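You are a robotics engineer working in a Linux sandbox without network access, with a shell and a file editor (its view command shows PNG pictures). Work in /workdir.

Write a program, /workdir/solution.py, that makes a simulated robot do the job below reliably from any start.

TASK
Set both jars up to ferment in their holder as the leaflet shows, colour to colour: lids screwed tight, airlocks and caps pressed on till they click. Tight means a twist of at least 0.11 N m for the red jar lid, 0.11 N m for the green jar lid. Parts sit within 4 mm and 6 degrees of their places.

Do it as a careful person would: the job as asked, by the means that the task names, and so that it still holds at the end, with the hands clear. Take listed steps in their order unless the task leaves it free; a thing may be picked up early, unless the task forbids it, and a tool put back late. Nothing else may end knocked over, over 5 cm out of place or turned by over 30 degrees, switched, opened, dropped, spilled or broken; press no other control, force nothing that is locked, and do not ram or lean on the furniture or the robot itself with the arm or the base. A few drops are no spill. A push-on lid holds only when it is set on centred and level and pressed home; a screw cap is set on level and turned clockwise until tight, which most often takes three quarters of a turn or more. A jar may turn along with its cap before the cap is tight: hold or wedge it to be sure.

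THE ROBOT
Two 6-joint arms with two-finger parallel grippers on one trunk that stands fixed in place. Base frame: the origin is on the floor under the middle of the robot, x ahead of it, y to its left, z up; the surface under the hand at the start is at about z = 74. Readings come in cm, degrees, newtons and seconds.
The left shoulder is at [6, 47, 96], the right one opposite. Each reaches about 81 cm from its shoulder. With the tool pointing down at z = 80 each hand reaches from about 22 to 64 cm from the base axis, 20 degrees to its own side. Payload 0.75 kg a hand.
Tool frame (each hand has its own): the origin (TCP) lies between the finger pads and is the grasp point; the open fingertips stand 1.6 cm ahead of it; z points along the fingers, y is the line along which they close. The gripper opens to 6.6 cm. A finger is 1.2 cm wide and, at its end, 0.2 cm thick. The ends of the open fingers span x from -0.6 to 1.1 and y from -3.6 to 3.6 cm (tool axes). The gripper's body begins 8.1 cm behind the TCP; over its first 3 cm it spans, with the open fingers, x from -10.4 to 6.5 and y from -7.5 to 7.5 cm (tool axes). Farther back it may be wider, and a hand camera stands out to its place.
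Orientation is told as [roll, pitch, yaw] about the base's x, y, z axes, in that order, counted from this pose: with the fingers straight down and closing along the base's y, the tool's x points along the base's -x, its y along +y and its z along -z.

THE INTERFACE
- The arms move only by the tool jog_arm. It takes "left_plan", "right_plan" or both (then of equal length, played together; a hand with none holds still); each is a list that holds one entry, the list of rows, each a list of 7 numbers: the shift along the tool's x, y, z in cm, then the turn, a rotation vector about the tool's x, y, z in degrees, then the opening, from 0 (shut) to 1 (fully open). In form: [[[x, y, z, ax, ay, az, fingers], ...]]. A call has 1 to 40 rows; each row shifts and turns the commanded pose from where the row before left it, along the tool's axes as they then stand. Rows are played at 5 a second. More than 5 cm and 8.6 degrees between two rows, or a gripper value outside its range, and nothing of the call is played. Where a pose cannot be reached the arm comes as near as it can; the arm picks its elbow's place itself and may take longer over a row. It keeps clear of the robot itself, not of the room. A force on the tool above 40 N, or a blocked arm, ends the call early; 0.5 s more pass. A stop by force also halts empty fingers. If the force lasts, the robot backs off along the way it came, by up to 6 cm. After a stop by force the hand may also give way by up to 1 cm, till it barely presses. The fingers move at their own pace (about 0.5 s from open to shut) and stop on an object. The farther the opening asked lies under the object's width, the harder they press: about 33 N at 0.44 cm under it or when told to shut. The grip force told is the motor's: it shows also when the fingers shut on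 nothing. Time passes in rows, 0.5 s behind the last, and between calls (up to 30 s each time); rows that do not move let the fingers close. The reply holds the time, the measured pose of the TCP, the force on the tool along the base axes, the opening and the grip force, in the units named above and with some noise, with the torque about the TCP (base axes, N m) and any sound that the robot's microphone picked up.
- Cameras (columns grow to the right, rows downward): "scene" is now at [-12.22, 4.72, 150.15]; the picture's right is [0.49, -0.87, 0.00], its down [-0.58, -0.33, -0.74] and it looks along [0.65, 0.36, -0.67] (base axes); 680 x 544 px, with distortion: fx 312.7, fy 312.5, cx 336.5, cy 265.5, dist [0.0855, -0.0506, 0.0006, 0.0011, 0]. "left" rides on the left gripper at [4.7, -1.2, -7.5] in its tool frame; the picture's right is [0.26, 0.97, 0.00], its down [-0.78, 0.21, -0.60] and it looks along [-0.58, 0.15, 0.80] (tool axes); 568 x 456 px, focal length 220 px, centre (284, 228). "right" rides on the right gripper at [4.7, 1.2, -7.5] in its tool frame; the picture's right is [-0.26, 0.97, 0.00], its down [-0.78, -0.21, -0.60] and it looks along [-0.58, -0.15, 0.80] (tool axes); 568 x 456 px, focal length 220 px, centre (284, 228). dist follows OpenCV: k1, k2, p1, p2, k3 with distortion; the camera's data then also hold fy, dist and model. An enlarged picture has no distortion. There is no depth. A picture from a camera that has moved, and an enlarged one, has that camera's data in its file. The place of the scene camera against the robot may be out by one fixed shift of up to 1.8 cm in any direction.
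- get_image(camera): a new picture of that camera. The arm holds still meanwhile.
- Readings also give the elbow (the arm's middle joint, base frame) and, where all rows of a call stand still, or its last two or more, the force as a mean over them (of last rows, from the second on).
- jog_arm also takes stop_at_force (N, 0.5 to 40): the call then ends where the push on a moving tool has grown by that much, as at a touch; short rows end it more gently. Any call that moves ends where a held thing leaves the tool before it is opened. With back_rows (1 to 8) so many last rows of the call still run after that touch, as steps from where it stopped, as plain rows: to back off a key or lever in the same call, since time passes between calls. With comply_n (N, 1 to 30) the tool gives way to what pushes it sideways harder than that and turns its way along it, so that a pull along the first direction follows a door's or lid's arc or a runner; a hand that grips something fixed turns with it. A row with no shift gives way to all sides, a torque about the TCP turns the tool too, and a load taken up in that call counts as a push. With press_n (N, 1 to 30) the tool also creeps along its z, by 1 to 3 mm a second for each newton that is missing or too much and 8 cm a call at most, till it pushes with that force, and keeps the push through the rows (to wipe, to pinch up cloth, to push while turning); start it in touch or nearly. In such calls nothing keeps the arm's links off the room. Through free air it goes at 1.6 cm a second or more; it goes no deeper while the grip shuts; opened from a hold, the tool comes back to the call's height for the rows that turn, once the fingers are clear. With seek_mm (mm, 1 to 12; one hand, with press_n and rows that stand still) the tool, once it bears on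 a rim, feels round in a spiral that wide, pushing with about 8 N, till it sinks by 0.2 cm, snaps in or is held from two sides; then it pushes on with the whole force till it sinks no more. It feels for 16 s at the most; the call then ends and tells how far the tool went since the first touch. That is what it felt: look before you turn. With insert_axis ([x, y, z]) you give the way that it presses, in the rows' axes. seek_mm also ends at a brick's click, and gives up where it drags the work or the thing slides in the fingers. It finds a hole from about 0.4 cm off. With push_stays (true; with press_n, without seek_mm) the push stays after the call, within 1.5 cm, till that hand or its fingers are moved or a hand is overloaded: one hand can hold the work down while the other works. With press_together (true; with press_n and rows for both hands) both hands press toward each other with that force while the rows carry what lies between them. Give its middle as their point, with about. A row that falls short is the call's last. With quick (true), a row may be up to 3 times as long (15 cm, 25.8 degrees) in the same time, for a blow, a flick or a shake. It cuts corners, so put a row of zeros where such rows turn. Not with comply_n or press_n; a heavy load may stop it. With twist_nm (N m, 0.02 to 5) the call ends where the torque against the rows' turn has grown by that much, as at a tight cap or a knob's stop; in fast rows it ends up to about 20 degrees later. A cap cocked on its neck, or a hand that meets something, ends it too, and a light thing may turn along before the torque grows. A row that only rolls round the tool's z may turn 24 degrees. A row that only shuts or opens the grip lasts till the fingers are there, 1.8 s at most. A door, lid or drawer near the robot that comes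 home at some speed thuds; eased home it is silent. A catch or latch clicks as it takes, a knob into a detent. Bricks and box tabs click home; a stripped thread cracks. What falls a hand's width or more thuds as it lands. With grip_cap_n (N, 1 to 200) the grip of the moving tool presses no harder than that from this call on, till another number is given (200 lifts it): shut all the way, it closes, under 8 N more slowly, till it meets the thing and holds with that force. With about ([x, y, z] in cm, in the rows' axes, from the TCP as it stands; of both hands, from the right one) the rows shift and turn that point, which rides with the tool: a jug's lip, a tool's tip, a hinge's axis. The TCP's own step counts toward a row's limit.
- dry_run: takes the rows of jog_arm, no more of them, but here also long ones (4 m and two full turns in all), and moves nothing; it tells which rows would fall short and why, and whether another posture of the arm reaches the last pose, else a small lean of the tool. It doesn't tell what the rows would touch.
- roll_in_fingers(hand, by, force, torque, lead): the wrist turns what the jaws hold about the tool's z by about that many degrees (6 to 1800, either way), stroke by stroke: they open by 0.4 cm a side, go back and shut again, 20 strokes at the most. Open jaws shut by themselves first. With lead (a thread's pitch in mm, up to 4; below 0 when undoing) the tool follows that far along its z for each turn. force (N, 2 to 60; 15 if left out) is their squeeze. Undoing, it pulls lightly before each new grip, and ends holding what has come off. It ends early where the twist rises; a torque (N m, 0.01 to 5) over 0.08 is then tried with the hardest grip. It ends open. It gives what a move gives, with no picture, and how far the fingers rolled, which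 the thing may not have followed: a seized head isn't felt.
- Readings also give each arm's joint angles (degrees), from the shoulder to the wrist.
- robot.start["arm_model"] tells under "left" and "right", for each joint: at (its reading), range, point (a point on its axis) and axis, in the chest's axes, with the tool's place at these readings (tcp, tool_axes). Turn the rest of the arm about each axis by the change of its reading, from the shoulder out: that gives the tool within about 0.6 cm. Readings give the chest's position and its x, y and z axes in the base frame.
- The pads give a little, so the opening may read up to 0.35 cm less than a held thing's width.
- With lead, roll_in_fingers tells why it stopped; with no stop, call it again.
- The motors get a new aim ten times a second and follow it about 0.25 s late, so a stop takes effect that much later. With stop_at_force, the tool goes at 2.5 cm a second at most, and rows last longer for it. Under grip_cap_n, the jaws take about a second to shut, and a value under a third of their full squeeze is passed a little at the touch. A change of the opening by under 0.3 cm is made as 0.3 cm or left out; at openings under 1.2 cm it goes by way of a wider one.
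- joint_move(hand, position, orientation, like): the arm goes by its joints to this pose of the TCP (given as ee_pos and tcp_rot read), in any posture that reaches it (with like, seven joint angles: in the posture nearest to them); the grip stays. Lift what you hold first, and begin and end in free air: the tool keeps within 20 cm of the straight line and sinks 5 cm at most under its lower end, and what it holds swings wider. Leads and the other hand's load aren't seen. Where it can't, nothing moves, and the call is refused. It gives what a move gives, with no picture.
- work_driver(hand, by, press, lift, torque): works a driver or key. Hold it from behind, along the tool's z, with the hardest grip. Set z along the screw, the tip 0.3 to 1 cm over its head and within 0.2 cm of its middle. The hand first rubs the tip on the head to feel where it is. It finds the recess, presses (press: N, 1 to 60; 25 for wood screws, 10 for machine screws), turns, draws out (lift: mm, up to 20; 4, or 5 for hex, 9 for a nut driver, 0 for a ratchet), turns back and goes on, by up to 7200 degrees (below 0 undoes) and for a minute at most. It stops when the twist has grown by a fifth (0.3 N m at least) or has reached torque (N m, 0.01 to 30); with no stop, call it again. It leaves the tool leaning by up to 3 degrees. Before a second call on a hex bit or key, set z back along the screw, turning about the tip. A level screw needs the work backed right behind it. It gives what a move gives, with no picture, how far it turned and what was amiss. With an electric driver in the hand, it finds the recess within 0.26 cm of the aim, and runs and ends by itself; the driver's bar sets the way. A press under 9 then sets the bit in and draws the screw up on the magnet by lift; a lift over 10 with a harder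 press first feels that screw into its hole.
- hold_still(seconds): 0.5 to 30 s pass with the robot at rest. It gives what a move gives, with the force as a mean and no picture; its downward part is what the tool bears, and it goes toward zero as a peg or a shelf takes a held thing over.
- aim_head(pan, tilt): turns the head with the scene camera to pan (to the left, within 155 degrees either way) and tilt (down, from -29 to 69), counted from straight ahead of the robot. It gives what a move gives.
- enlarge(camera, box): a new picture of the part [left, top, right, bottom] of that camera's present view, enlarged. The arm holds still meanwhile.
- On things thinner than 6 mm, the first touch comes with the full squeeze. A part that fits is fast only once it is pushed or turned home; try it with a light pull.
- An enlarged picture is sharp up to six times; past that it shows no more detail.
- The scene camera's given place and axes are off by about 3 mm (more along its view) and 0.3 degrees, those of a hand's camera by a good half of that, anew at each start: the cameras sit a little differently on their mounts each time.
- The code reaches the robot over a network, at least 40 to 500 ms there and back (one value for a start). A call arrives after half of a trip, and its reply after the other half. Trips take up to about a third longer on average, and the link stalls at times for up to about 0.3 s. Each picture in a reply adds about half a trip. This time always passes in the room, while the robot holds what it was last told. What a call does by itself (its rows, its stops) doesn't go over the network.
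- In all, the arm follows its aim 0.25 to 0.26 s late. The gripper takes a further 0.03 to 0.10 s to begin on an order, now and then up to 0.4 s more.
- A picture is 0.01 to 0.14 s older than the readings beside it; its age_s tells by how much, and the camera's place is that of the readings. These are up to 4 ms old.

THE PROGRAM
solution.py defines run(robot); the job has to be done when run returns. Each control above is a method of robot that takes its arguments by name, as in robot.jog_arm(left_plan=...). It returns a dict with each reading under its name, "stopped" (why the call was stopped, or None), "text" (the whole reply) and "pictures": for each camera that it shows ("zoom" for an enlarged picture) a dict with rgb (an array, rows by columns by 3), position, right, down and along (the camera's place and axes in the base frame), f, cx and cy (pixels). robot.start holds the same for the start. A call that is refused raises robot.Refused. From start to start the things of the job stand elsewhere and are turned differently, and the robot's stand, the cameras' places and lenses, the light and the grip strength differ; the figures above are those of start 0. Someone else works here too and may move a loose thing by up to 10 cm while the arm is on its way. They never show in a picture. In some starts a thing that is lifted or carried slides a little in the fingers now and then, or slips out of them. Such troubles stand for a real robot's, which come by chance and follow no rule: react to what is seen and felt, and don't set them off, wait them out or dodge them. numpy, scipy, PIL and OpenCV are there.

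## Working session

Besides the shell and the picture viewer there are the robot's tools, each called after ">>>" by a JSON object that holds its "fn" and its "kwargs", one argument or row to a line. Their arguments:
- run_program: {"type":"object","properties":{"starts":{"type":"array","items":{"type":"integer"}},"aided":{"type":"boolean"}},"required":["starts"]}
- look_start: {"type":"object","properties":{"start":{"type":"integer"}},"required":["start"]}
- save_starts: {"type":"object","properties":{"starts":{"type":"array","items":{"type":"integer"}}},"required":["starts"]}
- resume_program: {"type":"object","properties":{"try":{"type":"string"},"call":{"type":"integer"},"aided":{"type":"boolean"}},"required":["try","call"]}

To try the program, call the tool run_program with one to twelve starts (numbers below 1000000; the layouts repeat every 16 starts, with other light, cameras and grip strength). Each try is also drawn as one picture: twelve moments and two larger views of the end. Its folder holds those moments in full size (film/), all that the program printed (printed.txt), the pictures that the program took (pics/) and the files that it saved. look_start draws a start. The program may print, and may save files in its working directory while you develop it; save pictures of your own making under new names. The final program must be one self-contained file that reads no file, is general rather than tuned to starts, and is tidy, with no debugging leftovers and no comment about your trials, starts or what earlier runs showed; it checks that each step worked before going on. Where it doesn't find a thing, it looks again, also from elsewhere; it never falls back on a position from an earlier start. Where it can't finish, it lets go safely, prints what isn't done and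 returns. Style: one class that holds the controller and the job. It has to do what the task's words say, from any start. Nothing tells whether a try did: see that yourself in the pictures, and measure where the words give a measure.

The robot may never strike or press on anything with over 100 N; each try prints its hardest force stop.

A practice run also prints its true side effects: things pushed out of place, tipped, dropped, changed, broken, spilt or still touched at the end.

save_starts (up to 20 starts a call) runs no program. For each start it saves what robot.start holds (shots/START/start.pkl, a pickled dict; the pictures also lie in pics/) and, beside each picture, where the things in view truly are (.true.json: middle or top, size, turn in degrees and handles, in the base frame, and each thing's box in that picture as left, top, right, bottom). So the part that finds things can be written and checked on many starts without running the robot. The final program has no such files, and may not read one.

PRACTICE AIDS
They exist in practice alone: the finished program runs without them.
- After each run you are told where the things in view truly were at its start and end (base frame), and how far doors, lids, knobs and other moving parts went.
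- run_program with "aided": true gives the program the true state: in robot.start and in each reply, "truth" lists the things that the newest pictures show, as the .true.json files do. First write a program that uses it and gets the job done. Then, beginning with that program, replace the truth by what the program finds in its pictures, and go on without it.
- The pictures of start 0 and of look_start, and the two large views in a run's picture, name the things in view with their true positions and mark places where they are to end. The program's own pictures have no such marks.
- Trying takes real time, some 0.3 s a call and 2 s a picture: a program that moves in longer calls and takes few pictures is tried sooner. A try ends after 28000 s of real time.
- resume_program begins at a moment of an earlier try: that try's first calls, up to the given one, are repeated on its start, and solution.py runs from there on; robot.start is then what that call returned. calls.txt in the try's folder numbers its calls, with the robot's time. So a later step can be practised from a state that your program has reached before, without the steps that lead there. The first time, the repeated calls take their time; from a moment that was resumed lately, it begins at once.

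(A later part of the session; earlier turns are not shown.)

```bash
cd /workdir && cat dev/src/c_survey.py dev/src/d_plan.py
```

```text
# ---------------------------------------------------------------- the map of the table

TABLE_AREA = (17.0, 90.0, -36.0, 72.0)


def mosaic(tiles):
    """Joins enlarged head pictures into one view that looks straight down, a millimetre to the pixel."""
    near, far, right, left = TABLE_AREA
    eye, size = np.array(tiles[0]["position"], float), np.array([10 * (left - right), 10 * (far - near)], int)
    camera = Record(eye=eye, axes=np.array([[0.0, -1, 0], [-1, 0, 0], [0, 0, -1]]), f=10 * (eye[2] - TABLE),
                    centre=10 * np.array([left - eye[1], far - eye[0]]), size=size)
    ground = back_project(camera, np.indices(size[::-1]).reshape(2, -1).T[:, ::-1], TABLE)
    total, weights = 0.0, 1e-6
    for tile in tiles:
        source = camera_of(tile)
        pixels = project(source, ground).reshape(size[1], size[0], 2).astype(np.float32)
        weight = np.clip(np.minimum(pixels, source.size - 1 - pixels).min(2, keepdims=True), 0, 40) ** 2
        total = total + cv2.remap(tile["rgb"], pixels, None, cv2.INTER_LINEAR) * weight
        weights = weights + weight
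    rgb = np.round(total / weights).astype(np.uint8)
    return make_view(camera, rgb, white_balance(rgb))


def resting(kind, colour, place, yaw=None):
    """A thing on the table at this place: upright, or lying with its axis along yaw."""
    thing = make_thing(kind, colour, [place[0], place[1], TABLE])
    if yaw is None:
        return thing
    thing.R = rotation(0, 0, yaw) @ rotation(0, 90, 0)
    thing.p += radius(thing) * UP - height(thing) / 2 * thing.R[:, 2]
    return thing


def spot(view, kind, colour):
    """Looks all over the mosaic for a thing resting on the table; returns the fit that it confirms best."""
    centre, yaws, turns = np.array([50.0, 15.0, TABLE]), np.arange(0, 360, 6), kind in BLOCKS or kind == "airlock"
    if kind in BLOCKS:
        marks = [("red", (-5.5, -4, 3)), ("green", (5.5, -4, 3))] if kind == "holder" else [("dark", (-3.5, 0, 2))]
        forms = [(make_thing(kind, None, centre, rotation(0, 0, yaw)), tint, rotation(0, 0, yaw) @ at)
                 for tint, at in marks for yaw in yaws]
    elif kind == "airlock":
        forms = [(resting(kind, colour, centre, yaw), colour, 1.6 * UP) for yaw in yaws[::2]]
    else:
        marks = {"jar": [(0, 0, 7)], "float": [(0, 0, 3.1)]}.get(kind, [(-1.6, 0, 1.3), (1.6, 0, 1.3)])
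        tint = FILLING[colour] if kind == "jar" else colour or "pale"
        forms = [(resting(kind, colour, centre), tint, np.array(at)) for at in marks]
    seeds = {tint: 4 * np.argwhere((colour_map(view, tint) & ~view.hidden)[::4, ::4])[:, ::-1] for _, tint, _ in forms}
    guesses = []
    for thing, tint, at in forms:
        shifts = back_project(view, seeds[tint][::len(seeds[tint]) * len(forms) // 120000 + 1], TABLE + at[2]) - at - centre
        points, channels, weights = template(view, [thing], 70)
        flow = (shifts @ pixel_motion(view, points, centre)[..., :3].reshape(-1, 3).T).reshape(len(shifts), len(points), 2)
        cues = sample(view, 3 if turns else 1.5, (project(view, points) + flow).astype(np.float32), channels) * weights
        scores = cues[:, channels < SLOPES].sum(1) * (0.1 + cues[:, channels >= SLOPES].sum(1))
        guesses += [(scores[i], thing, shifts[i]) for i in np.argsort(-scores)[:600 // len(forms)]]
    shortlist = []
    for _, thing, shift in sorted(guesses, key=lambda guess: -guess[0]):
        guess = moved(thing, shift)
        if len(shortlist) < 7 and all(span(guess.p - t.p) > 1.5 or abs(guess.R - t.R).max() > 0.4 for t in shortlist):
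            shortlist.append(guess)
    spread = np.array([0.5, 0.5, 0, 0, 0, 5 * turns])
    return max([fit(view, [guess], spread, middle(guess)) for guess in shortlist] + [Record(quality=0.0)],
               key=lambda result: result.quality)


def find_leaflets(view):
    """The leaning sheets, as the two ends of their foot lines, and the part of the picture that they cover."""
    pale = cv2.morphologyEx(colour_map(view, "pale").astype(np.uint8), cv2.MORPH_CLOSE, np.ones((7, 7)))
    pale = cv2.morphologyEx(pale, cv2.MORPH_OPEN, np.ones((3, 3)))
    pale[:40] = 0
    leaflets, covered = [], np.zeros(pale.shape, np.uint8)
    for contour in cv2.findContours(pale, cv2.RETR_EXTERNAL, cv2.CHAIN_APPROX_NONE)[0]:
        if cv2.contourArea(contour) < 6000 or contour[:, 0, 1].min() > 100:
            continue
        column, row = contour[::2, 0].T
        rim = back_project(view, contour[::2, 0], TABLE)
        ahead = (np.roll(rim, -4, 0) - np.roll(rim, 4, 0))[:, 1] < -1.2
        ahead &= view.cues[row, column, :SLOPES].max(1) > 240
        if ahead.sum() < 20:
            continue
        votes = []
        for yaw in np.arange(-25, 25, 0.5):
            depth = rim[ahead] @ heading(yaw)
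            agree = (abs(depth[:, None] - depth) < 0.2).sum(1)
            votes.append((agree.max(), yaw, depth[agree.argmax()]))
        _, yaw, depth = max(votes)
        on_foot = rim[abs(rim @ heading(yaw) - depth) < 0.4] @ heading(yaw + 90)
        ends = np.array([depth * heading(yaw) + side * heading(yaw + 90) + TABLE * UP
                         for side in (on_foot.min(), on_foot.max())])
        leaflets.append(Record(foot=ends.mean(0), R=rotation(0, 0, yaw), half=np.ptp(on_foot) / 2))
        top = ends + LEAFLET.height * (UP + np.tan(np.radians(LEAFLET.lean)) * heading(yaw))
        cv2.fillConvexPoly(covered, cv2.convexHull(project(view, np.vstack([ends, top])).astype(np.int32)), 1)
    return leaflets, cv2.dilate(covered, np.ones((5, 5))) > 0


def find_clutter(view, things):
    """Columns (x, y, top) of whatever else stands among or beyond the things: not wood, and not accounted for."""
    odd = ~colour_map(view, "wood") | colour_map(view, "bean") | (view.image.max(2) < 35)
    odd = cv2.morphologyEx((odd & ~view.hidden).astype(np.uint8), cv2.MORPH_OPEN, np.ones((5, 5)))
    odd = np.pad(cv2.dilate(odd, np.ones((9, 9))), 1)
    near, right, _ = np.min([thing.p for thing in things], axis=0)
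    cells = np.array([(x, y, TABLE) for x in np.arange(max(near, 26), 80) for y in np.arange(right, TABLE_AREA[3])])
    top, solid = np.zeros(len(cells)), True
    for level in np.arange(0.0, 5.6, 0.5):
        column, row = np.clip(project(view, cells + level * UP) + 1.5, 0, view.size + 1).astype(int).T
        solid = solid & (odd[row, column] > 0)
        top[solid] = level
    return (cells + np.outer(top, UP))[top > 0.9]


def read_table(view, wanted, known):
    """Finds the holder, the wanted (kind, colour) things, the leaflets and other clutter in the mosaic.

    known gives, for the holder as found, the things that already stand in it.
    """
    leaflets, covered = find_leaflets(view)
    table = Record(holder=None, things=[], leaflets=leaflets, clutter=np.zeros((0, 3)))
    hide(view, covered)
    holder = spot(view, "holder", None)
    if holder.quality < 0.5:
        return table
    level = fit(view, holder.things, [2, 2, 1.5, 0, 0, 3], middle(holder.thing), tries=0).shift
    view.eye = view.eye - level[2] * UP
    table.holder = moved(holder.thing, level * [1, 1, 0])
    table.leaflets = find_leaflets(view)[0]
    for thing in known(table.holder):
        hide(view, silhouette(view, thing, 3))
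    order = ["jar", "lid", "airlock", "weight", "cap", "float", "rack"]
    for kind, colour in sorted(wanted + [("rack", None)], key=lambda entry: order.index(entry[0])):
        result = spot(view, kind, colour)
        if result.quality > 0.6:
            result.thing.quality = result.quality
            table.things.append(result.thing)
            hide(view, silhouette(view, result.thing, 2))
    hide(view, silhouette(view, table.holder, 2))
    table.clutter = find_clutter(view, table.things + [table.holder])
    return table


# ---------------------------------------------------------------- grasps, clearance and routes

# level: where the pads take the part; floor: how low the fingertips may reach on it; width: the opening then;
# slack: how much wider the fingers open; sink: how far its foot ends below the mouth that takes it;
# gap: how far above that mouth it is lined up; base: the kind of thing that has the mouth.
PARTS = {
    "jar": Record(level=7.6, floor=0.0, width=5.83, slack=0.8, sink=2.2, gap=2.5, base="holder"),
    "weight": Record(level=2.35, floor=1.5, width=1.35, slack=2.2, sink=3.37, gap=2.2, base="jar"),
    "lid": Record(level=0.9, floor=0.1, width=5.64, slack=1.0, sink=0.66, gap=2.8, base="jar"),
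    "airlock": Record(level=3.6, floor=0.0, width=3.07, slack=1.3, sink=1.45, gap=1.3, base="lid"),
    "float": Record(level=2.7, floor=2.1, width=1.8, slack=1.6, sink=4.0, gap=1.6, base="airlock"),
    "cap": Record(level=0.7, floor=0.1, width=3.87, slack=1.5, sink=1.1, gap=2.0, base="airlock"),
}
FULL_OPENING = 6.6
PLATE = Record(front=17.0, top=83.3)
PARKED = {"left": np.array([28.0, 52.0, 110.0]), "right": np.array([28.0, -48.0, 110.0])}


def box_points(low, high):
    grid = np.stack(np.meshgrid(*[np.linspace(a, b, int((b - a) / 2.4) + 2) for a, b in zip(low, high)]), -1)
    grid = grid.reshape(-1, 3)
    return grid[((grid == low) | (grid == high)).any(1)]


# In the tool's frame: the finger rail, the motor, the bracket opposite the hand camera, and the hand camera.
HAND_BODY = np.vstack([box_points((-3, -7.5, -11), (2.5, 7.5, -8.1)), box_points((-3, -3.5, -23), (3, 3.5, -13)),
                       box_points((-10.4, -2.3, -13), (-4.5, 2.3, -8.1)), box_points((4, -2.3, -9.5), (6.5, 2.3, -7))])


def finger_points(opening, side):
    back = np.array([0, 0.8, 1.6, 2.6, 3.6, 4.6, 5.6, 7.0, 8.5])
    half, thick = np.minimum(0.6 + 0.23 * back, 2.0), np.minimum(0.2 + 0.5 * back, 3.2)
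    return np.vstack([np.c_[0.25 + edge * half, side * (opening / 2 + outer * thick), 1.6 - back]
                      for edge in (-1, 1) for outer in (0, 1)])


def pose_of(arm, q):
    """Where the tool truly is at these joint readings."""
    p, R, _ = forward(arm.name, q + arm.errors[:6])
    return p + arm.errors[6:9], R


def joints_for(arm, p, R):
    return inverse(arm.name, p - arm.errors[6:9], R) - arm.errors[:6]


def hand_camera(arm, q):
    p, R = pose_of(arm, q)
    return Record(eye=p + R @ (arm.lens.eye + arm.errors[9:12]), axes=arm.lens.axes @ (R @ rotation(*arm.errors[12:])).T,
                  f=arm.lens.f, centre=arm.lens.centre, size=arm.lens.size)


def make_hold(thing, tilt, level=None, overlap=1.0, slack=None):
    """A way to hold a thing: the fingers' angle to its axis, their opening, and the thing in the tool's frame."""
    part, R = PARTS[thing.kind], tool_axes(0, tilt).T
    level = level or part.level
    if not is_lying(thing):
        depth = level - part.floor - 0.7 * np.sin(np.radians(tilt))
        overlap = np.clip(depth / np.cos(np.radians(tilt)), 0.2, overlap)
    return Record(tilt=tilt, opening=min(part.width + (slack or part.slack), FULL_OPENING), pad=np.array([0.25, 0, 1.6 - overlap]),
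                  held=make_thing(thing.kind, thing.colour, [0.25, 0, 1.6 - overlap] - level * R[:, 2], R))


def grasp_pose(hold, thing, turn):
    """The tool pose that has the held thing where thing is; turn is the tool's angle round that thing's axis."""
    if is_lying(thing):
        R = tool_axes(bearing(thing.R[:, 2]) + 180 * (hold.tilt < 0), hold.tilt - 90 * np.sign(hold.tilt))
        R = rotation(*thing.R[:, 2] * turn) @ R
    else:
        R = tool_axes(turn, hold.tilt)
    R = swing(R @ hold.held.R[:, 2], thing.R[:, 2]) @ R
    return thing.p - R @ hold.held.p, R


def stand_off(kind, R):
    """The way from a grasp back to where the hand camera has the thing well in view."""
    return (7.5 if kind == "jar" else 5.5) * R @ unit(unit(R[2] * [1, 0, 1]) - [-0.53, 0, 0.85])


def distance(gaps):
    """Distance to a convex body from the distances to its faces."""
    return np.min(np.linalg.norm(np.maximum(gaps, 0), axis=0) + np.minimum(np.max(gaps, axis=0), 0), initial=20.0)


def room_to(world, points, ignore=()):
    """How far the points keep from everything that stands on the table."""
    rooms = [20.0]
    for thing in world.things:
        if not any(thing is other for other in ignore):
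            local, half = (points - middle(thing)) @ thing.R, height(thing) / 2
            sides = (abs(local[:, :2]) - BLOCKS[thing.kind].size[:2]).T if thing.kind in BLOCKS else [span(local) - radius(thing)]
            rooms.append(distance([*sides, abs(local[:, 2]) - half]))
    for leaflet in world.leaflets:
        x, y, z = ((points - leaflet.foot) @ leaflet.R).T
        face = z * np.sin(np.radians(LEAFLET.lean)) - x * np.cos(np.radians(LEAFLET.lean))
        rooms.append(distance([face, abs(y) - leaflet.half, z - LEAFLET.height, x - LEAFLET.depth]))
    low = points[points[:, 2] < TABLE + 8]
    if len(low):
        near = world.clutter[(world.clutter > low.min(0) - [3, 3, 99]).all(1) & (world.clutter < low.max(0) + [3, 3, 99]).all(1)]
        offsets = low[:, None] - near
        rooms.append(distance([span(offsets) - 0.4, offsets[..., 2]]))
    return min(rooms)


def clearance(arm, world, q, opening, touching=(), held=None):
    """Room to spare around the hand at these joints; its fingers and load may touch the listed things."""
    p, R = pose_of(arm, q)
    read_p, read_R, _ = forward(arm.name, q)
    body = HAND_BODY @ R.T + p
    tips = np.vstack([finger_points(opening, -1), finger_points(opening, 1)])
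    if held:
        tips = np.vstack([tips] + [circle(radius(held), z, 10)[0] @ held.R.T + held.p for z in (0, height(held))])
    x, _, z = np.vstack([body - arm.errors[6:9], HAND_BODY @ read_R.T + read_p]).T
    tips = tips @ R.T + p
    return min(room_to(world, tips, touching) - 0.25, room_to(world, body) - 0.7, 0.6 + 8 * (tips[:, 2].min() - TABLE),
               body[:, 2].min() - TABLE - 0.7, distance([x - PLATE.front, z - PLATE.top]) - 0.8)


def strain(arm, world, hold, pose, shifts, touching):
    """How awkward a pose and its neighbours are, from tight room and joints near their ends; inf if unusable."""
    path = [joints_for(arm, pose[0] + shift, pose[1]) for shift in shifts]
    margin = min(map(joint_margin, path))
    if margin < 0 or np.ptp(path, axis=0).max() > 45:
        return np.inf
    room = min(clearance(arm, world, q, hold.opening, touching) for q in path)
    if room < -0.4:
        return np.inf
    wrist = (path[0][3] / 110) ** 2 + (path[0][5] / 160) ** 2
    return 3 * max(0, 1 - room) ** 2 + 30 * max(0, -room) + 2 * max(0, 1 - margin / 14) ** 2 + wrist


def plan_grasp(arm, world, thing, hold):
    """The easiest way to take a thing from the table, or to set it there, in this hold.

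    A lying thing rolls to the middle as the fingers shut, so they may come down a little aside.
    """
    if is_lying(thing):
        choices = sorted(((turn / 20) ** 2 + 8 * aside ** 2, turn, aside)
                         for turn in (0, -14, 14, -28, 28, -38, 38) for aside in (0, -0.3, 0.3, -0.6, 0.6))
    else:
        choices = [(0.0, bearing(thing.p - SHOULDER[arm.name]) + offset, 0.0) for offset in range(-140, 141, 14)]
    best = Record(cost=np.inf, hold=hold)
    for cost, turn, aside in choices:
        if cost < best.cost:
            p, R = grasp_pose(hold, thing, turn)
            cost += strain(arm, world, hold, (p + aside * R[:, 1], R), [0, stand_off(thing.kind, R), 3 * UP], [thing])
            best = cheapest([best, Record(cost=cost, arm=arm, hold=hold, turn=turn, aside=aside)])
    return best


def cheapest(options):
    return min(options, key=lambda option: option.cost, default=Record(cost=np.inf))


def plan_seating(arm, world, hold, mouth, touching):
    """The easiest turn at which to bring a part into its mouth; for a lid, with the arc to screw it through."""
    kind, offsets = hold.held.kind, np.arange(-70, 71, 10)
    sink = {"float": 2.0, "lid": 1.3}.get(kind, PARTS[kind].sink)
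    turns = bearing(mouth - SHOULDER[arm.name]) + offsets
    poses = [grasp_pose(hold, make_thing(kind, None, mouth), turn) for turn in turns]
    costs = [strain(arm, world, hold, pose, [0, PARTS[kind].gap * UP, -sink * UP], touching) for pose in poses]
    best = int(np.argmin(costs + (offsets / 50) ** 2))
    plan = Record(cost=costs[best] + (offsets[best] / 50) ** 2, hold=hold, turn=turns[best])
    if kind == "lid" and plan.cost < np.inf:
        usable = [strain(arm, world, hold, pose, [0, -sink * UP], touching) < 5 for pose in poses] + [False]
        first = last = best
        while usable[first - 1] and first > best - 5:
            first -= 1
        while usable[last + 1] and last < best + 5:
            last += 1
        plan.arc = turns[last], turns[first]
        plan.cost += 20 / (last - first) if last - first >= 3 else np.inf
    return plan


def plan_seatings(arm, world, part, mouth, stack):
    """Seatings at the tilts that let the hand camera see both the part and its mouth, the easiest first."""
    tilts = {55: 0.3, 60: 0.0, 65: 0.3, 70: 1.5, 75: 4.0} if part.kind == "airlock" else {
        15: 3.0, 20: 0.7, 25: 0.0, 30: 0.2, 35: 0.8, 40: 1.8, 45: 4.0}
    plans = [plan_seating(arm, world, make_hold(part, tilt), mouth, stack + [part]) for tilt in tilts]
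    for plan in plans:
        plan.cost += tilts[plan.hold.tilt]
    return sorted([plan for plan in plans if plan.cost < np.inf], key=lambda plan: plan.cost)


def plan_direct(arm, world, part, seatings):
    """The best pair of a grasp and one of the seatings that goes with it."""
    grasps = [plan_grasp(arm, world, part, seating.hold) for seating in seatings]
    return cheapest([Record(cost=grasp.cost + seating.cost, grasp=grasp, seating=seating)
                     for grasp, seating in zip(grasps, seatings)])


def ferry_grasps(arms, world, part):
    """The easiest few ways for either arm to take a part that only has to be set down again."""
    if is_lying(part):
        holds = [make_hold(part, side * tilt, level, 0.45, 1.0)
                 for side in (1, -1) for tilt in (42, 55, 70, 90, 110, 125, 138) for level in (4.0, 5.8)]
    else:
        holds = [make_hold(part, tilt) for tilt in (0, 12, 25, 35, 42, 48)]
    grasps = [plan_grasp(arm, world, part, hold) for arm in arms.values() for hold in holds]
    for grasp in grasps:
        grasp.cost += ((abs(grasp.hold.tilt) - 90 * is_lying(part)) / 35) ** 2
    return sorted([grasp for grasp in grasps if grasp.cost < np.inf], key=lambda grasp: grasp.cost)[:4]


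def free_places(world, part):
    """Ways to lay the part down among the other things, the roomiest and handiest first."""
    ground = cv2.convexHull(np.array([p[:2] for p in world.ground], np.float32))
    places = []
    for place in np.array([(x, y, TABLE) for x in range(28, 62, 3) for y in range(-12, 46, 3)], float):
        room = room_to(world, place + np.outer([0.5, 4], UP), [part]) - max(radius(part), height(part) / 2 * is_lying(part))
        inside = cv2.pointPolygonTest(ground, tuple(place[:2]), True)
        if room > 1.2 and inside > 0.5:
            places.append((abs(span(place - SHOULDER["left"]) - 47) / 6 - min(room, 4.5) - min(inside, 4) / 2, tuple(place)))
    yaws = range(0, 360, 30) if part.kind == "airlock" else [None]
    return [[resting(part.kind, part.colour, place, yaw) for yaw in yaws] for _, place in sorted(places)]


def plan_ferry(arms, world, part, seatings):
    """Plans to move a part, with either arm, to a place from which the left arm can seat it."""
    grasps = ferry_grasps(arms, world, part)
    rest = Record(**{**vars(world), "things": [thing for thing in world.things if thing is not part]})
    best, tried = Record(cost=np.inf), 0
    for spots in free_places(world, part) if grasps else []:
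        if min(span(spots[0].p - SHOULDER[grasp.arm.name]) for grasp in grasps) > 68:
            continue
        for spot in spots:
            onward = plan_direct(arms["left"], rest, spot, seatings[:2]).cost
            for grasp in grasps:
                if onward + grasp.cost < best.cost:
                    release = plan_grasp(grasp.arm, rest, spot, grasp.hold)
                    best = cheapest([best, Record(cost=onward + grasp.cost + release.cost, grasp=grasp, release=release, spot=spot)])
        tried += best.cost < np.inf
        if tried >= 6:
            break
    return best


def raised(arm, q, level):
    """Joints that have the tool as at q but up at level, drawn in as far as the arm's reach asks."""
    p, R = pose_of(arm, q)
    if p[2] >= level:
        return q
    inward = -heading(q[0])
    for pull in np.arange(0, 25, 1.0):
        high = joints_for(arm, np.r_[p[:2], level] + pull * inward, R)
        if high[2] > JOINT_LOW[2]:
            break
    if high[4] < JOINT_LOW[4] or abs(high - q)[[3, 5]].max() > 70:
        high = q - [0, np.degrees((level - p[2]) / span(p - SHOULDER[arm.name])), 0, 0, 0, 0]
    return high


def between(a, b, count):
    return [a + (b - a) * share for share in np.arange(1, count + 1) / count]


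def plan_route(arm, world, start, goal, touching, room):
    """The lowest way up, across and down (as joint angles) that keeps the hand and its load clear."""
    ends, options = [pose_of(arm, q) for q in (start, goal)], []
    for level in np.arange(min(p[2] for p, _ in ends), 114, 3):
        up, down = raised(arm, start, level), raised(arm, goal, level)
        across = [up, down]
        if arm.held and arm.held.kind == "jar":
            for _ in range(2):
                for k in range(len(across) - 1, 0, -1):
                    p, R = pose_of(arm, (across[k - 1] + across[k]) / 2)
                    level_q = joints_for(arm, p, swing(R @ arm.held.R[:, 2], UP) @ R)
                    if joint_margin(level_q) > 0 and abs(level_q - across[k]).max() < abs(up - down).max() + 10:
                        across.insert(k, level_q)
        legs = [(start, up, 0.0)] + [(a, b, room) for a, b in zip(across, across[1:])] + [(down, goal, 0.0)]
        spare = min(clearance(arm, world, q, arm.opening, () if wanted else touching, arm.held) - wanted
                    for a, b, wanted in legs for q in between(a, b, int(abs(b - a).max() / 4) + 2)[:-1])
        options.append((min(spare, 0.0) - level / 200, [start, *across, goal]))
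        if spare >= 0:
            break
    return max(options, key=lambda option: option[0])[1]
```

```bash
cd /workdir && cat dev/lib0.py dev/lib1.py dev/lib2.py dev/mk.sh dev/e10.py
```

```text
import numpy as np, cv2, pickle
from scipy.spatial.transform import Rotation as Rot
np.set_printoptions(precision=2,suppress=True,linewidth=200)
R0=np.diag([-1.,1,-1])
SH={'left':np.array([6,47,96.]),'right':np.array([6,-47,96.])}
def rv(v): return Rot.from_rotvec(np.radians(v)).as_matrix()
def vr(R): return np.degrees(Rot.from_matrix(R).as_rotvec())
def toolR(az,tilt,roll=0):
    return rv([0,0,az])@rv([0,-tilt,0])@R0@rv([0,0,roll])
def azim(h,p):
    d=np.array(p)-SH[h]; return np.degrees(np.arctan2(d[1],d[0]))
class B:
    def __init__(s,robot):
        s.r=robot; s.last=robot.start; s.open={'left':1.,'right':1.}; s.log=[]
    def take(s,r,tag=''):
        if 'left_ee_pos' in r: s.last=r
        return r
    def pose(s,h):
        return np.array(s.last[h+'_ee_pos']),Rot.from_euler('xyz',s.last[h+'_tcp_rot'],degrees=True).as_matrix()@R0
    def rows(s,p0,Ra,p1,Rb,g,step=3,turn=7):
        w=vr(Ra.T@Rb); n=int(max(1,np.ceil(np.linalg.norm(p1-p0)/step),np.ceil(np.linalg.norm(w)/turn)))
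        out=[];R=Ra
        for i in range(n):
            out.append([*map(float,R.T@(p1-p0)/n),*map(float,w/n),float(g)]); R=R@rv(w/n)
        return out
    def jog(s,h,rows,**k):
        for i in range(0,len(rows),40):
            r=s.take(s.r.jog_arm(**{h+'_plan':[rows[i:i+40]]},**k))
            if r['stopped']: print('STOP',r['stopped']); break
        return r
    def go(s,h,p,R=None,step=3,turn=7,**k):
        p0,Ra=s.pose(h)
        return s.jog(h,s.rows(p0,Ra,np.array(p,float),Ra if R is None else R,s.open[h],step,turn),**k)
    def grip(s,h,g,n=3,**k):
        s.open[h]=g
        return s.jog(h,[[0,0,0,0,0,0,g]]*n,**k)
    def show(s,h,tag=''):
        p,R=s.pose(h);l=s.last
        print(tag,'t',l['time_s'],'p',p,'rot',l[h+'_tcp_rot'],'F',l[h+'_ft_force'],'T',l[h+'_torque'],'op',l[h+'_opening'],l[h+'_finger_force'],'q',l[h+'_joint angles'])
    def pic(s,cam,tag='',box=None):
        r=s.take(s.r.get_image(camera=cam) if box is None else s.r.enlarge(camera=cam,box=box))
        d={k:v for k,v in s.last.items() if k not in('pictures','arm_model')}
        p=dict(list(r['pictures'].values())[0]); d['pic']=p; d['cam']=cam; d['tag']=tag; d['truth']=r.get('truth'); s.log.append(d)
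        return r
    def save(s):
        pickle.dump(s.log,open('log.pkl','wb'))
L1=np.hypot(30,6); L2=30.; L3=20.; A0=np.degrees(np.arctan2(30,6))
def fk(q,h):
    # q: az, j2, j4, j5, j6, j7 (az = azimuth of the arm's plane)
    e=A0-q[1]; f=e-(q[2]-(90-A0))
    Rz=rv([0,0,q[0]])
    el=SH[h]+Rz@rv([0,-e,0])@[L1,0,0]
    Rf=Rz@rv([0,-f,0]); w=el+Rf@[L2,0,0]
    R5=Rf@rv([-q[3],0,0]); R6=R5@rv([0,q[4],0]); R7=R6@rv([-q[5],0,0])
    R=R7@rv([0,-90,0])@R0
    p=w+R[:,2]*L3
    ax=[np.array([0,0,1.]),Rz[:,1],Rz[:,1],-Rf[:,0],R5[:,1],-R6[:,0]]
    pt=[SH[h],SH[h],el,w,w,w]
    J=np.array([np.r_[np.cross(a,p-o)*np.pi/180,a] for a,o in zip(ax,pt)]).T
    return p,R,J,el
def ik(p,R,h):
    w=p-R[:,2]*L3-SH[h]; az=np.degrees(np.arctan2(w[1],w[0])); r=np.hypot(w[0],w[1]); d=np.hypot(r,w[2])
    c=(d*d-L1*L1-L2*L2)/(2*L1*L2)
    if c>1: return None
    b=np.arccos(c); e=np.degrees(np.arctan2(w[2],r)+np.arctan2(L2*np.sin(b),L1+L2*c)); b=np.degrees(b)
    Rf=rv([0,0,az])@rv([0,-(e-b),0])
    a=Rot.from_matrix(Rf.T@R@R0.T@rv([0,90,0])).as_euler('XYX',degrees=True)
    return np.array([az,A0-e,b+90-A0,-a[0],a[1],-a[2]])
def qread(d,h):
    q=np.array(d[h+'_joint angles'])[[0,1,3,4,5,6]]
    if h=='left': q[0]=-q[0]
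    return q

class C(B):
    def __init__(s,robot):
        super().__init__(robot); s.cmd={h:s.pose(h) for h in SH}
    def q(s,h): return ik(*s.pose(h),h)
    def qc(s,h): return ik(*s.cmd[h],h)
    def to(s,h,p,R=None,step=3,turn=7,**k):
        p0,Ra=s.cmd[h]; R=Ra if R is None else R; p=np.array(p,float)
        s.cmd[h]=(p,R)
        return s.jog(h,s.rows(p0,Ra,p,R,s.open[h],step,turn),**k)
    def jm(s,h,p,R):
        e=Rot.from_matrix(R@R0).as_euler('xyz',degrees=True)
        r=s.take(s.r.joint_move(hand=h,position=[*map(float,p)],orientation=[*map(float,e)])); s.cmd[h]=(np.array(p,float),R); return r
    def rec(s,h,tag):
        d={k:v for k,v in s.last.items() if k not in('pictures','arm_model')}; d['tag']=tag; d['cmd']=s.cmd[h]; d['h']=h; s.log.append(d)
def proj(c,P):
    P=np.atleast_2d(P)-c['position']; z=P@c['along']; x=P@c['right']/z; y=P@c['down']/z
    if c.get('dist') is not None:
        k1,k2,p1,p2,k3=c['dist']; r2=x*x+y*y; g=1+k1*r2+k2*r2*r2+k3*r2**3
        x,y=x*g+2*p1*x*y+p2*(r2+2*x*x), y*g+p1*(r2+2*y*y)+2*p2*x*y
    return np.c_[c['f']*x+c['cx'],c.get('fy',c['f'])*y+c['cy']]
CAM={'left':np.array([4.7,-1.2,-7.5]),'right':np.array([4.7,1.2,-7.5])}
CAX={'left':np.array([[.26,.97,0],[-.78,.21,-.6],[-.58,.15,.8]]),'right':np.array([[-.26,.97,0],[-.78,-.21,-.6],[-.58,-.15,.8]])}
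def handcam(h,p,R):
    A=CAX[h]@R.T
    return dict(position=p+R@CAM[h],right=A[0],down=A[1],along=A[2],f=220.2,cx=284,cy=228)
def zbox(c,P,size,W=568,H=456):
    u=proj(c,P)[0]; d=(np.array(P)-c['position'])@c['along']; a=max(size/2/d*c['f'],H/12); b=a*W/H
    a=min(a,H/2);b=min(b,W/2)
    u=np.clip(u,[b,a],[W-b,H-a])
    return [int(round(x)) for x in (u[0]-b,u[1]-a,u[0]+b,u[1]+a)]
class M(B):
    def __init__(s,robot):
        super().__init__(robot)
        s.aim={h:s.q(h) for h in SH}; s.want={h:s.q(h) for h in SH}; s.way={h:np.ones(6) for h in SH}
        s.extra={h:np.zeros((2,6)) for h in SH}; s.off={h:np.zeros(6) for h in SH}
    def q(s,h): return ik(*s.pose(h),h)
    def lag(s,h,q,way):
        p,R,J,el=fk(q,h); w=p-20*R[:,2]
        r=lambda x:np.dot((x-SH[h])[:2],[np.cos(np.radians(q[0])),np.sin(np.radians(q[0]))])
        tau=.0981*(.8*r(el)/2+.9*(r(el)+r(w))/2+.75*r(w+8*R[:,2]))
        plus=np.array([-.14,.085*tau-.37,-.1,-.08,-.1,-.08]); minus=np.array([.14,.285*tau+.52,.78,.08,.2,.08])
        return np.where(way>0,plus+s.extra[h][0],minus+s.extra[h][1])
    def send(s,h,Q,step=4,turn=8,**k):
        rows=[]; p0,Ra=fk(s.aim[h],h)[:2]
        for q in Q:
            p1,Rb=fk(q,h)[:2]; rows+=s.rows(p0,Ra,p1,Rb,s.open[h],step,turn); p0,Ra=p1,Rb
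        s.aim[h]=np.array(Q[-1]); return s.jog(h,rows,**k)
    def glide(s,h,Q,learn=True,rest=0,**k):
        out=[]; prev=s.q(h); q0=prev; way=s.way[h]
        for q in Q:
            d=q-prev; way=np.where(abs(d)>.06,np.sign(d),way); prev=np.where(abs(d)>.06,q,prev)
            out.append(q-s.lag(h,q,way))
        s.way[h]=way; s.want[h]=Q[-1]; r=s.send(h,out+out[-1:]*rest,**k); q=s.q(h); e=q-Q[-1]
        if learn:
            m=(q-q0)*way>.08
            s.extra[h][0]+=np.where(m&(way>0),e,0)*learn; s.extra[h][1]+=np.where(m&(way<0),e,0)*learn
        return e
    def line(s,h,p,R=None,step=1.5,turn=4,**k):
        p0,Ra=fk(s.want[h],h)[:2]; R=Ra if R is None else R; p=np.array(p,float); w=vr(Ra.T@R)
        n=int(max(1,np.ceil(np.linalg.norm(p-p0)/step),np.ceil(np.linalg.norm(w)/turn)))
        Q=[ik(p0+(p-p0)*t,Ra@rv(w*t),h) for t in np.arange(1,n+1)/n]
        s.glide(h,Q,**k); a,b=s.pose(h); return np.r_[a-p,vr(b@R.T)]
KJ=np.array([43,265,227,10.4,37,10.4])*np.pi/180
class X(M):
    def tr(s,name,near=None):
        T=[t for t in s.last['truth'] if t['name']==name]
        if near is not None: T.sort(key=lambda t:np.linalg.norm(np.array(t['centre'][:2])-near[:2]))
        return T[0] if T else None
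    def st(s,h,tag,*names):
        l=s.last; print(tag,'t',l['time_s'],s.pose(h)[0],'F',l.get(h+'_mean force',l[h+'_ft_force']),'T',l[h+'_torque'],'op',l[h+'_opening'],l[h+'_finger_force'],[(t['centre'],t['yaw'],t['tilt']) for t in [s.tr(n,s.pose(h)[0]) for n in names] if t],s.odd())
    def odd(s):
        return [x for x in s.last['text'].split('\n') if not x.startswith(('time','left','right','chest','head','truth')) and x.strip()]
    def at(s,h): return fk(s.want[h],h)[:2]
    def by(s,h,d,**k):
        return s.line(h,s.at(h)[0]+d,**k)
    def jump(s,h,p,R):
        q0=s.want[h]; q1=ik(np.array(p,float),R,h); assert q1 is not None; n=int(abs(q1-q0).max()/4)+1
        return s.glide(h,[q0+(q1-q0)*t for t in np.arange(1,n+1)/n])
    def pick(s,h,p,R,op=1,up=8,**k):
        p=np.array(p,float); s.open[h]=op; s.jump(h,[p[0],p[1],100],R); s.line(h,p+[0,0,7],R);  s.line(h,p+[0,0,2]); s.line(h,p+[0,0,.8],learn=.5); s.line(h,p,learn=.5)
        s.grip(h,0,n=1,**k); s.st(h,'shut'); s.by(h,[0,0,up])
    def servo(s,h,name,xy,n=3):
        for i in range(n):
            c=np.array(s.tr(name,s.pose(h)[0])['centre']); d=np.r_[xy-c[:2],0]; print(' servo',d)
            if np.hypot(*d[:2])<.07: break
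            s.by(h,d+[0,0,1],learn=False); s.by(h,[0,0,-1],learn=.4)
    def push(s,h,F,T=(0,0,0),Q=None,rest=2,**k):
        out=[]
        for q in Q or [s.want[h]]:
            J=fk(q,h)[2]; out.append(q-s.lag(h,q,np.array([1,1,1,1,1,1]))*[0,1,0,0,0,0]+(J[:3].T@np.array(F)*.573+J[3:].T@np.array(T))/KJ)
        s.want[h]=q
        return s.send(h,out+out[-1:]*rest,**k)
    def sync(s,h,p=None,R=None):
        if p is None: p,R=s.pose(h)
        e=Rot.from_matrix(R@R0).as_euler('xyz',degrees=True)
        s.take(s.r.joint_move(hand=h,position=[*map(float,p)],orientation=[*map(float,e)])); s.aim[h]=s.want[h]=ik(np.array(p,float),R,h)
#!/bin/bash
cd /workdir; cat dev/lib0.py dev/lib1.py "$@" > solution.py
def run(robot):
    b=X(robot)
    for h,p in(('left',[28,52,110]),('right',[28,-48,110])):
        b.by(h,[-3,0,4],step=3); b.jump(h,p,toolR(azim(h,p),0))
    b.pic('scene','scene'); c=b.log[-1]['pic']
    u=proj(c,[(x,y,z) for x in(19,50,82) for y in(-32,15,64) for z in(74,)]+[(78,60,87),(78,20,87)]); lo=np.maximum(u.min(0),0); hi=np.minimum(u.max(0),[680,544]); print(lo,hi)
    w,hh=200,160; nx=int(np.ceil((hi[0]-lo[0]-20)/(w-20))); ny=int(np.ceil((hi[1]-lo[1]-20)/(hh-20)))
    for x in np.linspace(lo[0],hi[0]-w,nx):
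        for y in np.linspace(lo[1],hi[1]-hh,ny):
            b.pic('scene','tile',[int(x),int(y),int(x)+w,int(y)+hh])
    b.log[0]['start']={k:v for k,v in robot.start.items() if k!='pictures'}
    b.save()
```

```bash
cd /workdir && cat dev/t_survey.py dev/t_plan.py dev/sh.py dev/util.py; cat dev/e8.py | head -120; ls runs
```

```text
import sys,pickle,time; sys.path.insert(0,'dev')
from util import sheet
exec(open('dev/src/a_geometry.py').read()+open('dev/src/b_vision.py').read()+open('dev/src/c_survey.py').read())
np.set_printoptions(precision=2,suppress=True,linewidth=200)
RUNS=['020_start16']+[f'019_start{i}' for i in range(17,24)]+[f'020_start{i}' for i in range(24,32)]
WANT=[(k,c) for k in('jar','lid','airlock','cap') for c in('red','green')]+[('weight',None),('float',None)]*2
def tkind(n):
    k={'jar holder':'holder','beet jar':'jar','bean jar':'jar','glass weight':'weight','airlock float':'float','drying block':'rack'}.get(n) or ('lid' if n.endswith('jar lid') else 'cap' if n.endswith('airlock cap') else 'airlock' if n.endswith('airlock') else None)
    return k,('red' if n[:3] in('red','bee') else 'green' if n[:3] in('gre','bea') else None)
def draw(view,things,scale=1,im=None):
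    im=cv2.resize(view.rgb,None,fx=scale,fy=scale,interpolation=cv2.INTER_CUBIC) if im is None else im
    for t in things:
        for u in project(view,outline(t,view.eye)[0]):
            if abs(u).max()<5000: cv2.circle(im,tuple(int(round(x*16)) for x in (u+.5)*scale-.5),12,(0,255,255),-1,cv2.LINE_AA,4)
    return im
def truth_things(truth):
    out=[]
    for x in truth:
        k,c=tkind(x['name'])
        if k is None: continue
        if x['tilt']>60 and k=='airlock': t=resting(k,c,x['centre'],x['yaw']+180)
        else: t=make_thing(k,c,[*x['centre'][:2],x['foot_top_z'][0]],rotation(0,0,x['yaw']))
        out.append(t)
    return out
if __name__=='__main__':
    ims=[];tabs={}
    for i in eval(sys.argv[1]):
        L=pickle.load(open(f'runs/{RUNS[i]}/log.pkl','rb')); t0=time.time()
        v=mosaic([d['pic'] for d in L[1:]]); z0=v.eye[2]; T=read_table(v,WANT,lambda h:[]); tabs[i]=T
        E=[];out=''
        if T.holder is None: print(i,'NO HOLDER'); continue
        for t in [T.holder]+T.things:
            c=[x for x in L[0]['truth'] if tkind(x['name'])==(t.kind,t.colour)]
            if not c: out+=f' {t.kind}?{t.quality:.2f}'; continue
            e=min([middle(t)[:2]-x['centre'][:2] for x in c],key=np.linalg.norm); E.append(e)
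            out+=f" {t.kind[:3]}{getattr(t,'quality',0):.2f}"+('' if np.linalg.norm(e-E[0])<.7 else f'!{e-E[0]}')
            if t.kind=='airlock': out+=f"({(bearing(-t.R[:,2])-c[0]['yaw']+180)%360-180:.0f})"
        print(i,f'{time.time()-t0:.1f}s n{len(T.things)} dz{v.eye[2]-z0:.1f}',np.median(E,0),np.std(E,0),out,[(l.foot[:2].round(),round(bearing(l.R[:,0])),round(2*l.half)) for l in T.leaflets])
        im=draw(v,[T.holder]+T.things)
        for c in T.clutter: cv2.circle(im,tuple(project(v,[c[0],c[1],74.])[0].astype(int)),int(c[2]-73),(255,0,255),1)
        for l in T.leaflets: cv2.line(im,*[tuple(project(v,l.foot+s*l.half*l.R[:,1])[0].astype(int)) for s in(-1,1)],(0,0,255),3)
        ims.append(im)
    sheet(ims[:12],3 if len(ims)>4 else 2,size=(600,406) if len(ims)>4 else (864,584)); pickle.dump(tabs,open('dev/tabs.pkl','wb'))
import sys,pickle,time; sys.path.insert(0,'dev')
from t_survey import *
exec(open('dev/src/d_plan.py').read())
tabs=pickle.load(open('dev/tabs.pkl','rb'))
arms={h:Record(name=h,errors=np.zeros(15),held=None,opening=6.6) for h in SHOULDER}
for i in eval(sys.argv[1]):
    T=tabs[i]; W=Record(things=[T.holder]+T.things,leaflets=T.leaflets,clutter=T.clutter); W.ground=[t.p if t.kind in BLOCKS else middle(t) for t in W.things]
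    hole={c:T.holder.p+T.holder.R@[s*5.5,0,3] for c,s in(('red',-1),('green',1))}; stack={c:[] for c in hole}; out=f"{i} D{[round(span(h-SHOULDER['left'])) for h in hole.values()]} "; t0=time.time()
    for kind,spec in PARTS.items():
        for c in sorted(hole,key=lambda c:-span(hole[c]-SHOULDER['left'])):
            mouth=hole[c] if kind=='jar' else [point_on(t,height(t)) for t in stack[c] if t.kind==spec.base][0]
            cand=[t for t in W.things if t.kind==kind and t.colour in(c,None) and not any(t is x for s in stack.values() for x in s)]
            if not cand: out+=f' {kind} MISSING'; continue
            part=cand[0]; S=plan_seatings(arms['left'],W,part,mouth,stack[c]+[T.holder])
            if not S: out+=f' {kind[:3]} NOSEAT'
            else:
                d=plan_direct(arms['left'],W,part,S)
                if d.cost<S[0].cost+7: out+=f' {kind[0]}{d.seating.hold.tilt}:{d.cost:.0f}'+(f'a{d.seating.arc[0]-d.seating.arc[1]:.0f}' if kind=='lid' else '')
                else:
                    f=plan_ferry(arms,W,part,S); out+=f' {kind[0]}'+(f'{f.grasp.arm.name[0].upper()}{f.grasp.hold.tilt}'+(f'r{f.grasp.turn}s{f.grasp.aside}' if kind=='airlock' else '')+f':{f.cost:.0f}' if f.cost<np.inf else ' NOFERRY')+(f'/{d.cost:.0f}' if d.cost<np.inf else '')
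            part.p=mouth-UP*(spec.sink+.6*(kind=='lid')); part.R=np.eye(3); stack[c].append(part)
    print(out,f'{time.time()-t0:.0f}s')
import sys; sys.path.insert(0,'dev')
from util import *
L=pickle.load(open(f'runs/{sys.argv[1]}/log.pkl','rb')); L=[d for d in L if 'pic' in d]
idx=eval(sys.argv[2]) if len(sys.argv)>2 else range(len(L)); ims=[]
for i in idx:
    im=cv2.resize(L[i]['pic']['rgb'],(568,456)); 
    if L[i]['cam']!='scene': im=im[::-1,::-1].copy()
    cv2.putText(im,f"{i} {L[i]['tag']}",(5,20),0,.7,(255,255,0),2); ims.append(im)
c=int(sys.argv[3]) if len(sys.argv)>3 else 4; w=min(568,1700//c)
sheet(ims,c,size=(w,w*456//568)); print([(i,d['tag']) for i,d in enumerate(L)])
import numpy as np, cv2, pickle, json, glob
from scipy.spatial.transform import Rotation as Rot
np.set_printoptions(precision=2,suppress=True,linewidth=200)
def proj(c,P):
    P=np.atleast_2d(P)-c['position']; z=P@c['along']; x=P@c['right']/z; y=P@c['down']/z
    if c.get('dist') is not None:
        k1,k2,p1,p2,k3=c['dist']; r2=x*x+y*y; g=1+k1*r2+k2*r2*r2+k3*r2**3
        x,y=x*g+2*p1*x*y+p2*(r2+2*x*x), y*g+p1*(r2+2*y*y)+2*p2*x*y
    return np.c_[c['f']*x+c['cx'],c.get('fy',c['f'])*y+c['cy']]
def sheet(ims,cols,path='/workdir/pics/a.png',size=None,rgb=True):
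    if size is None: size=ims[0].shape[1::-1]
    ims=[cv2.resize(i,size,interpolation=cv2.INTER_AREA) if i.shape[1::-1]!=tuple(size) else i for i in ims]
    while len(ims)%cols: ims.append(ims[0]*0)
    S=np.vstack([np.hstack(ims[i:i+cols]) for i in range(0,len(ims),cols)])
    cv2.imwrite(path,S[...,::-1] if rgb else S)
def load(path):
    c=json.load(open(path[:-4]+'.json')); c={k:(np.array(v) if isinstance(v,list) else v) for k,v in c.items()}
    c['rgb']=cv2.imread(path)[...,::-1].copy(); return c
class Plot:
    def __init__(s,w,h,xl,yl,title=''):
        s.im=np.full((h,w,3),255,np.uint8); s.xl,s.yl,s.w,s.h=xl,yl,w,h
        s.line([xl[0],xl[1]],[0,0],(200,200,200),0); s.line([0,0],yl,(200,200,200),0)
        cv2.putText(s.im,f'{title} x{xl} y{yl}',(2,12),0,.4,(0,0,0))
    def line(s,x,y,c=(0,0,255),dot=2,join=True):
        P=np.c_[(np.array(x)-s.xl[0])/(s.xl[1]-s.xl[0])*s.w,(s.yl[1]-np.array(y))/(s.yl[1]-s.yl[0])*s.h].astype(np.int32)
        if join: cv2.polylines(s.im,[P],False,c,1,cv2.LINE_AA)
        if dot:
            for p in P: cv2.circle(s.im,tuple(map(int,p)),dot,c,-1)
def run(robot):
    b=X(robot); h='left'; b.sync(h); b.pic('scene'); t=25
    hole=np.array(b.tr('green airlock')['centre'][:2]); b.by(h,[0,0,10])
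    N=('airlock float','green airlock')
    p=np.array([38.7,13.2,77.9]); b.pick(h,p,toolR(azim(h,p)+45,t),op=.6,up=24); b.st(h,'up',*N); b.pic(h,'held')
    R=toolR(azim(h,[*hole,0]),t); b.jump(h,[*hole,101],R); b.pic(h,'over'); b.line(h,[*hole,98],R); b.servo(h,N[0],hole); b.pic(h,'over')
    for i in range(14):
        e=b.by(h,[0,0,-.4],learn=False,rest=1); pass
        if e[2]>.4 or b.pose(h)[0][2]<95.75: break
    b.pic(h,'in'); b.grip(h,.45,n=3); b.st(h,'open',*N); b.by(h,[0,0,7]); b.pic(h,'after'); b.st(h,'up',*N)
    b.line(h,[*hole,100],toolR(azim(h,[*hole,0]),0)); b.pic(h,'above'); b.st(h,'up',*N)
    N=('green airlock cap','green airlock')
    p=np.array([30.4,5.5,75.85]); b.pick(h,p,toolR(azim(h,p)-40,t),op=.9,up=24,grip_cap_n=200); b.pic(h,'held'); b.st(h,'up',*N)
    b.jump(h,[*hole,100],R); b.pic(h,'over'); b.line(h,[*hole,96.5],R); b.servo(h,N[0],hole); b.pic(h,'over')
    for i in range(14):
        e=b.by(h,[0,0,-.3],learn=False,rest=2); pass
        if e[2]>.3: break
    b.pic(h,'touch'); b.want[h]=b.q(h)
    for F in (3,6,9,12,15,18,21,24):
        if b.odd(): break
        b.push(h,[0,0,-F]); b.st(h,'F %d'%F,*N); b.want[h]=ik(np.r_[b.at(h)[0][:2],b.pose(h)[0][2]],R,h)
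    b.pic(h,'pressed'); b.push(h,[0,0,0]); b.grip(h,.9,n=1); b.st(h,'open',*N); b.by(h,[0,0,5]); b.pic(h,'after'); b.st(h,'back',*N)
    b.save()
002_start1
003_start0
004_start0
005_start0
005_start1
006_start0
007_start13
007_start2
007_start3
007_start8
008_start0
009_start0
010_start0
011_start0
012_start0
013_start0
014_start0
015_start0
016_start0
017_start0
018_start0
019_start16
019_start17
019_start18
019_start19
019_start20
019_start21
019_start22
019_start23
020_start16
020_start24
020_start25
020_start26
020_start27
020_start28
020_start29
020_start30
020_start31
```

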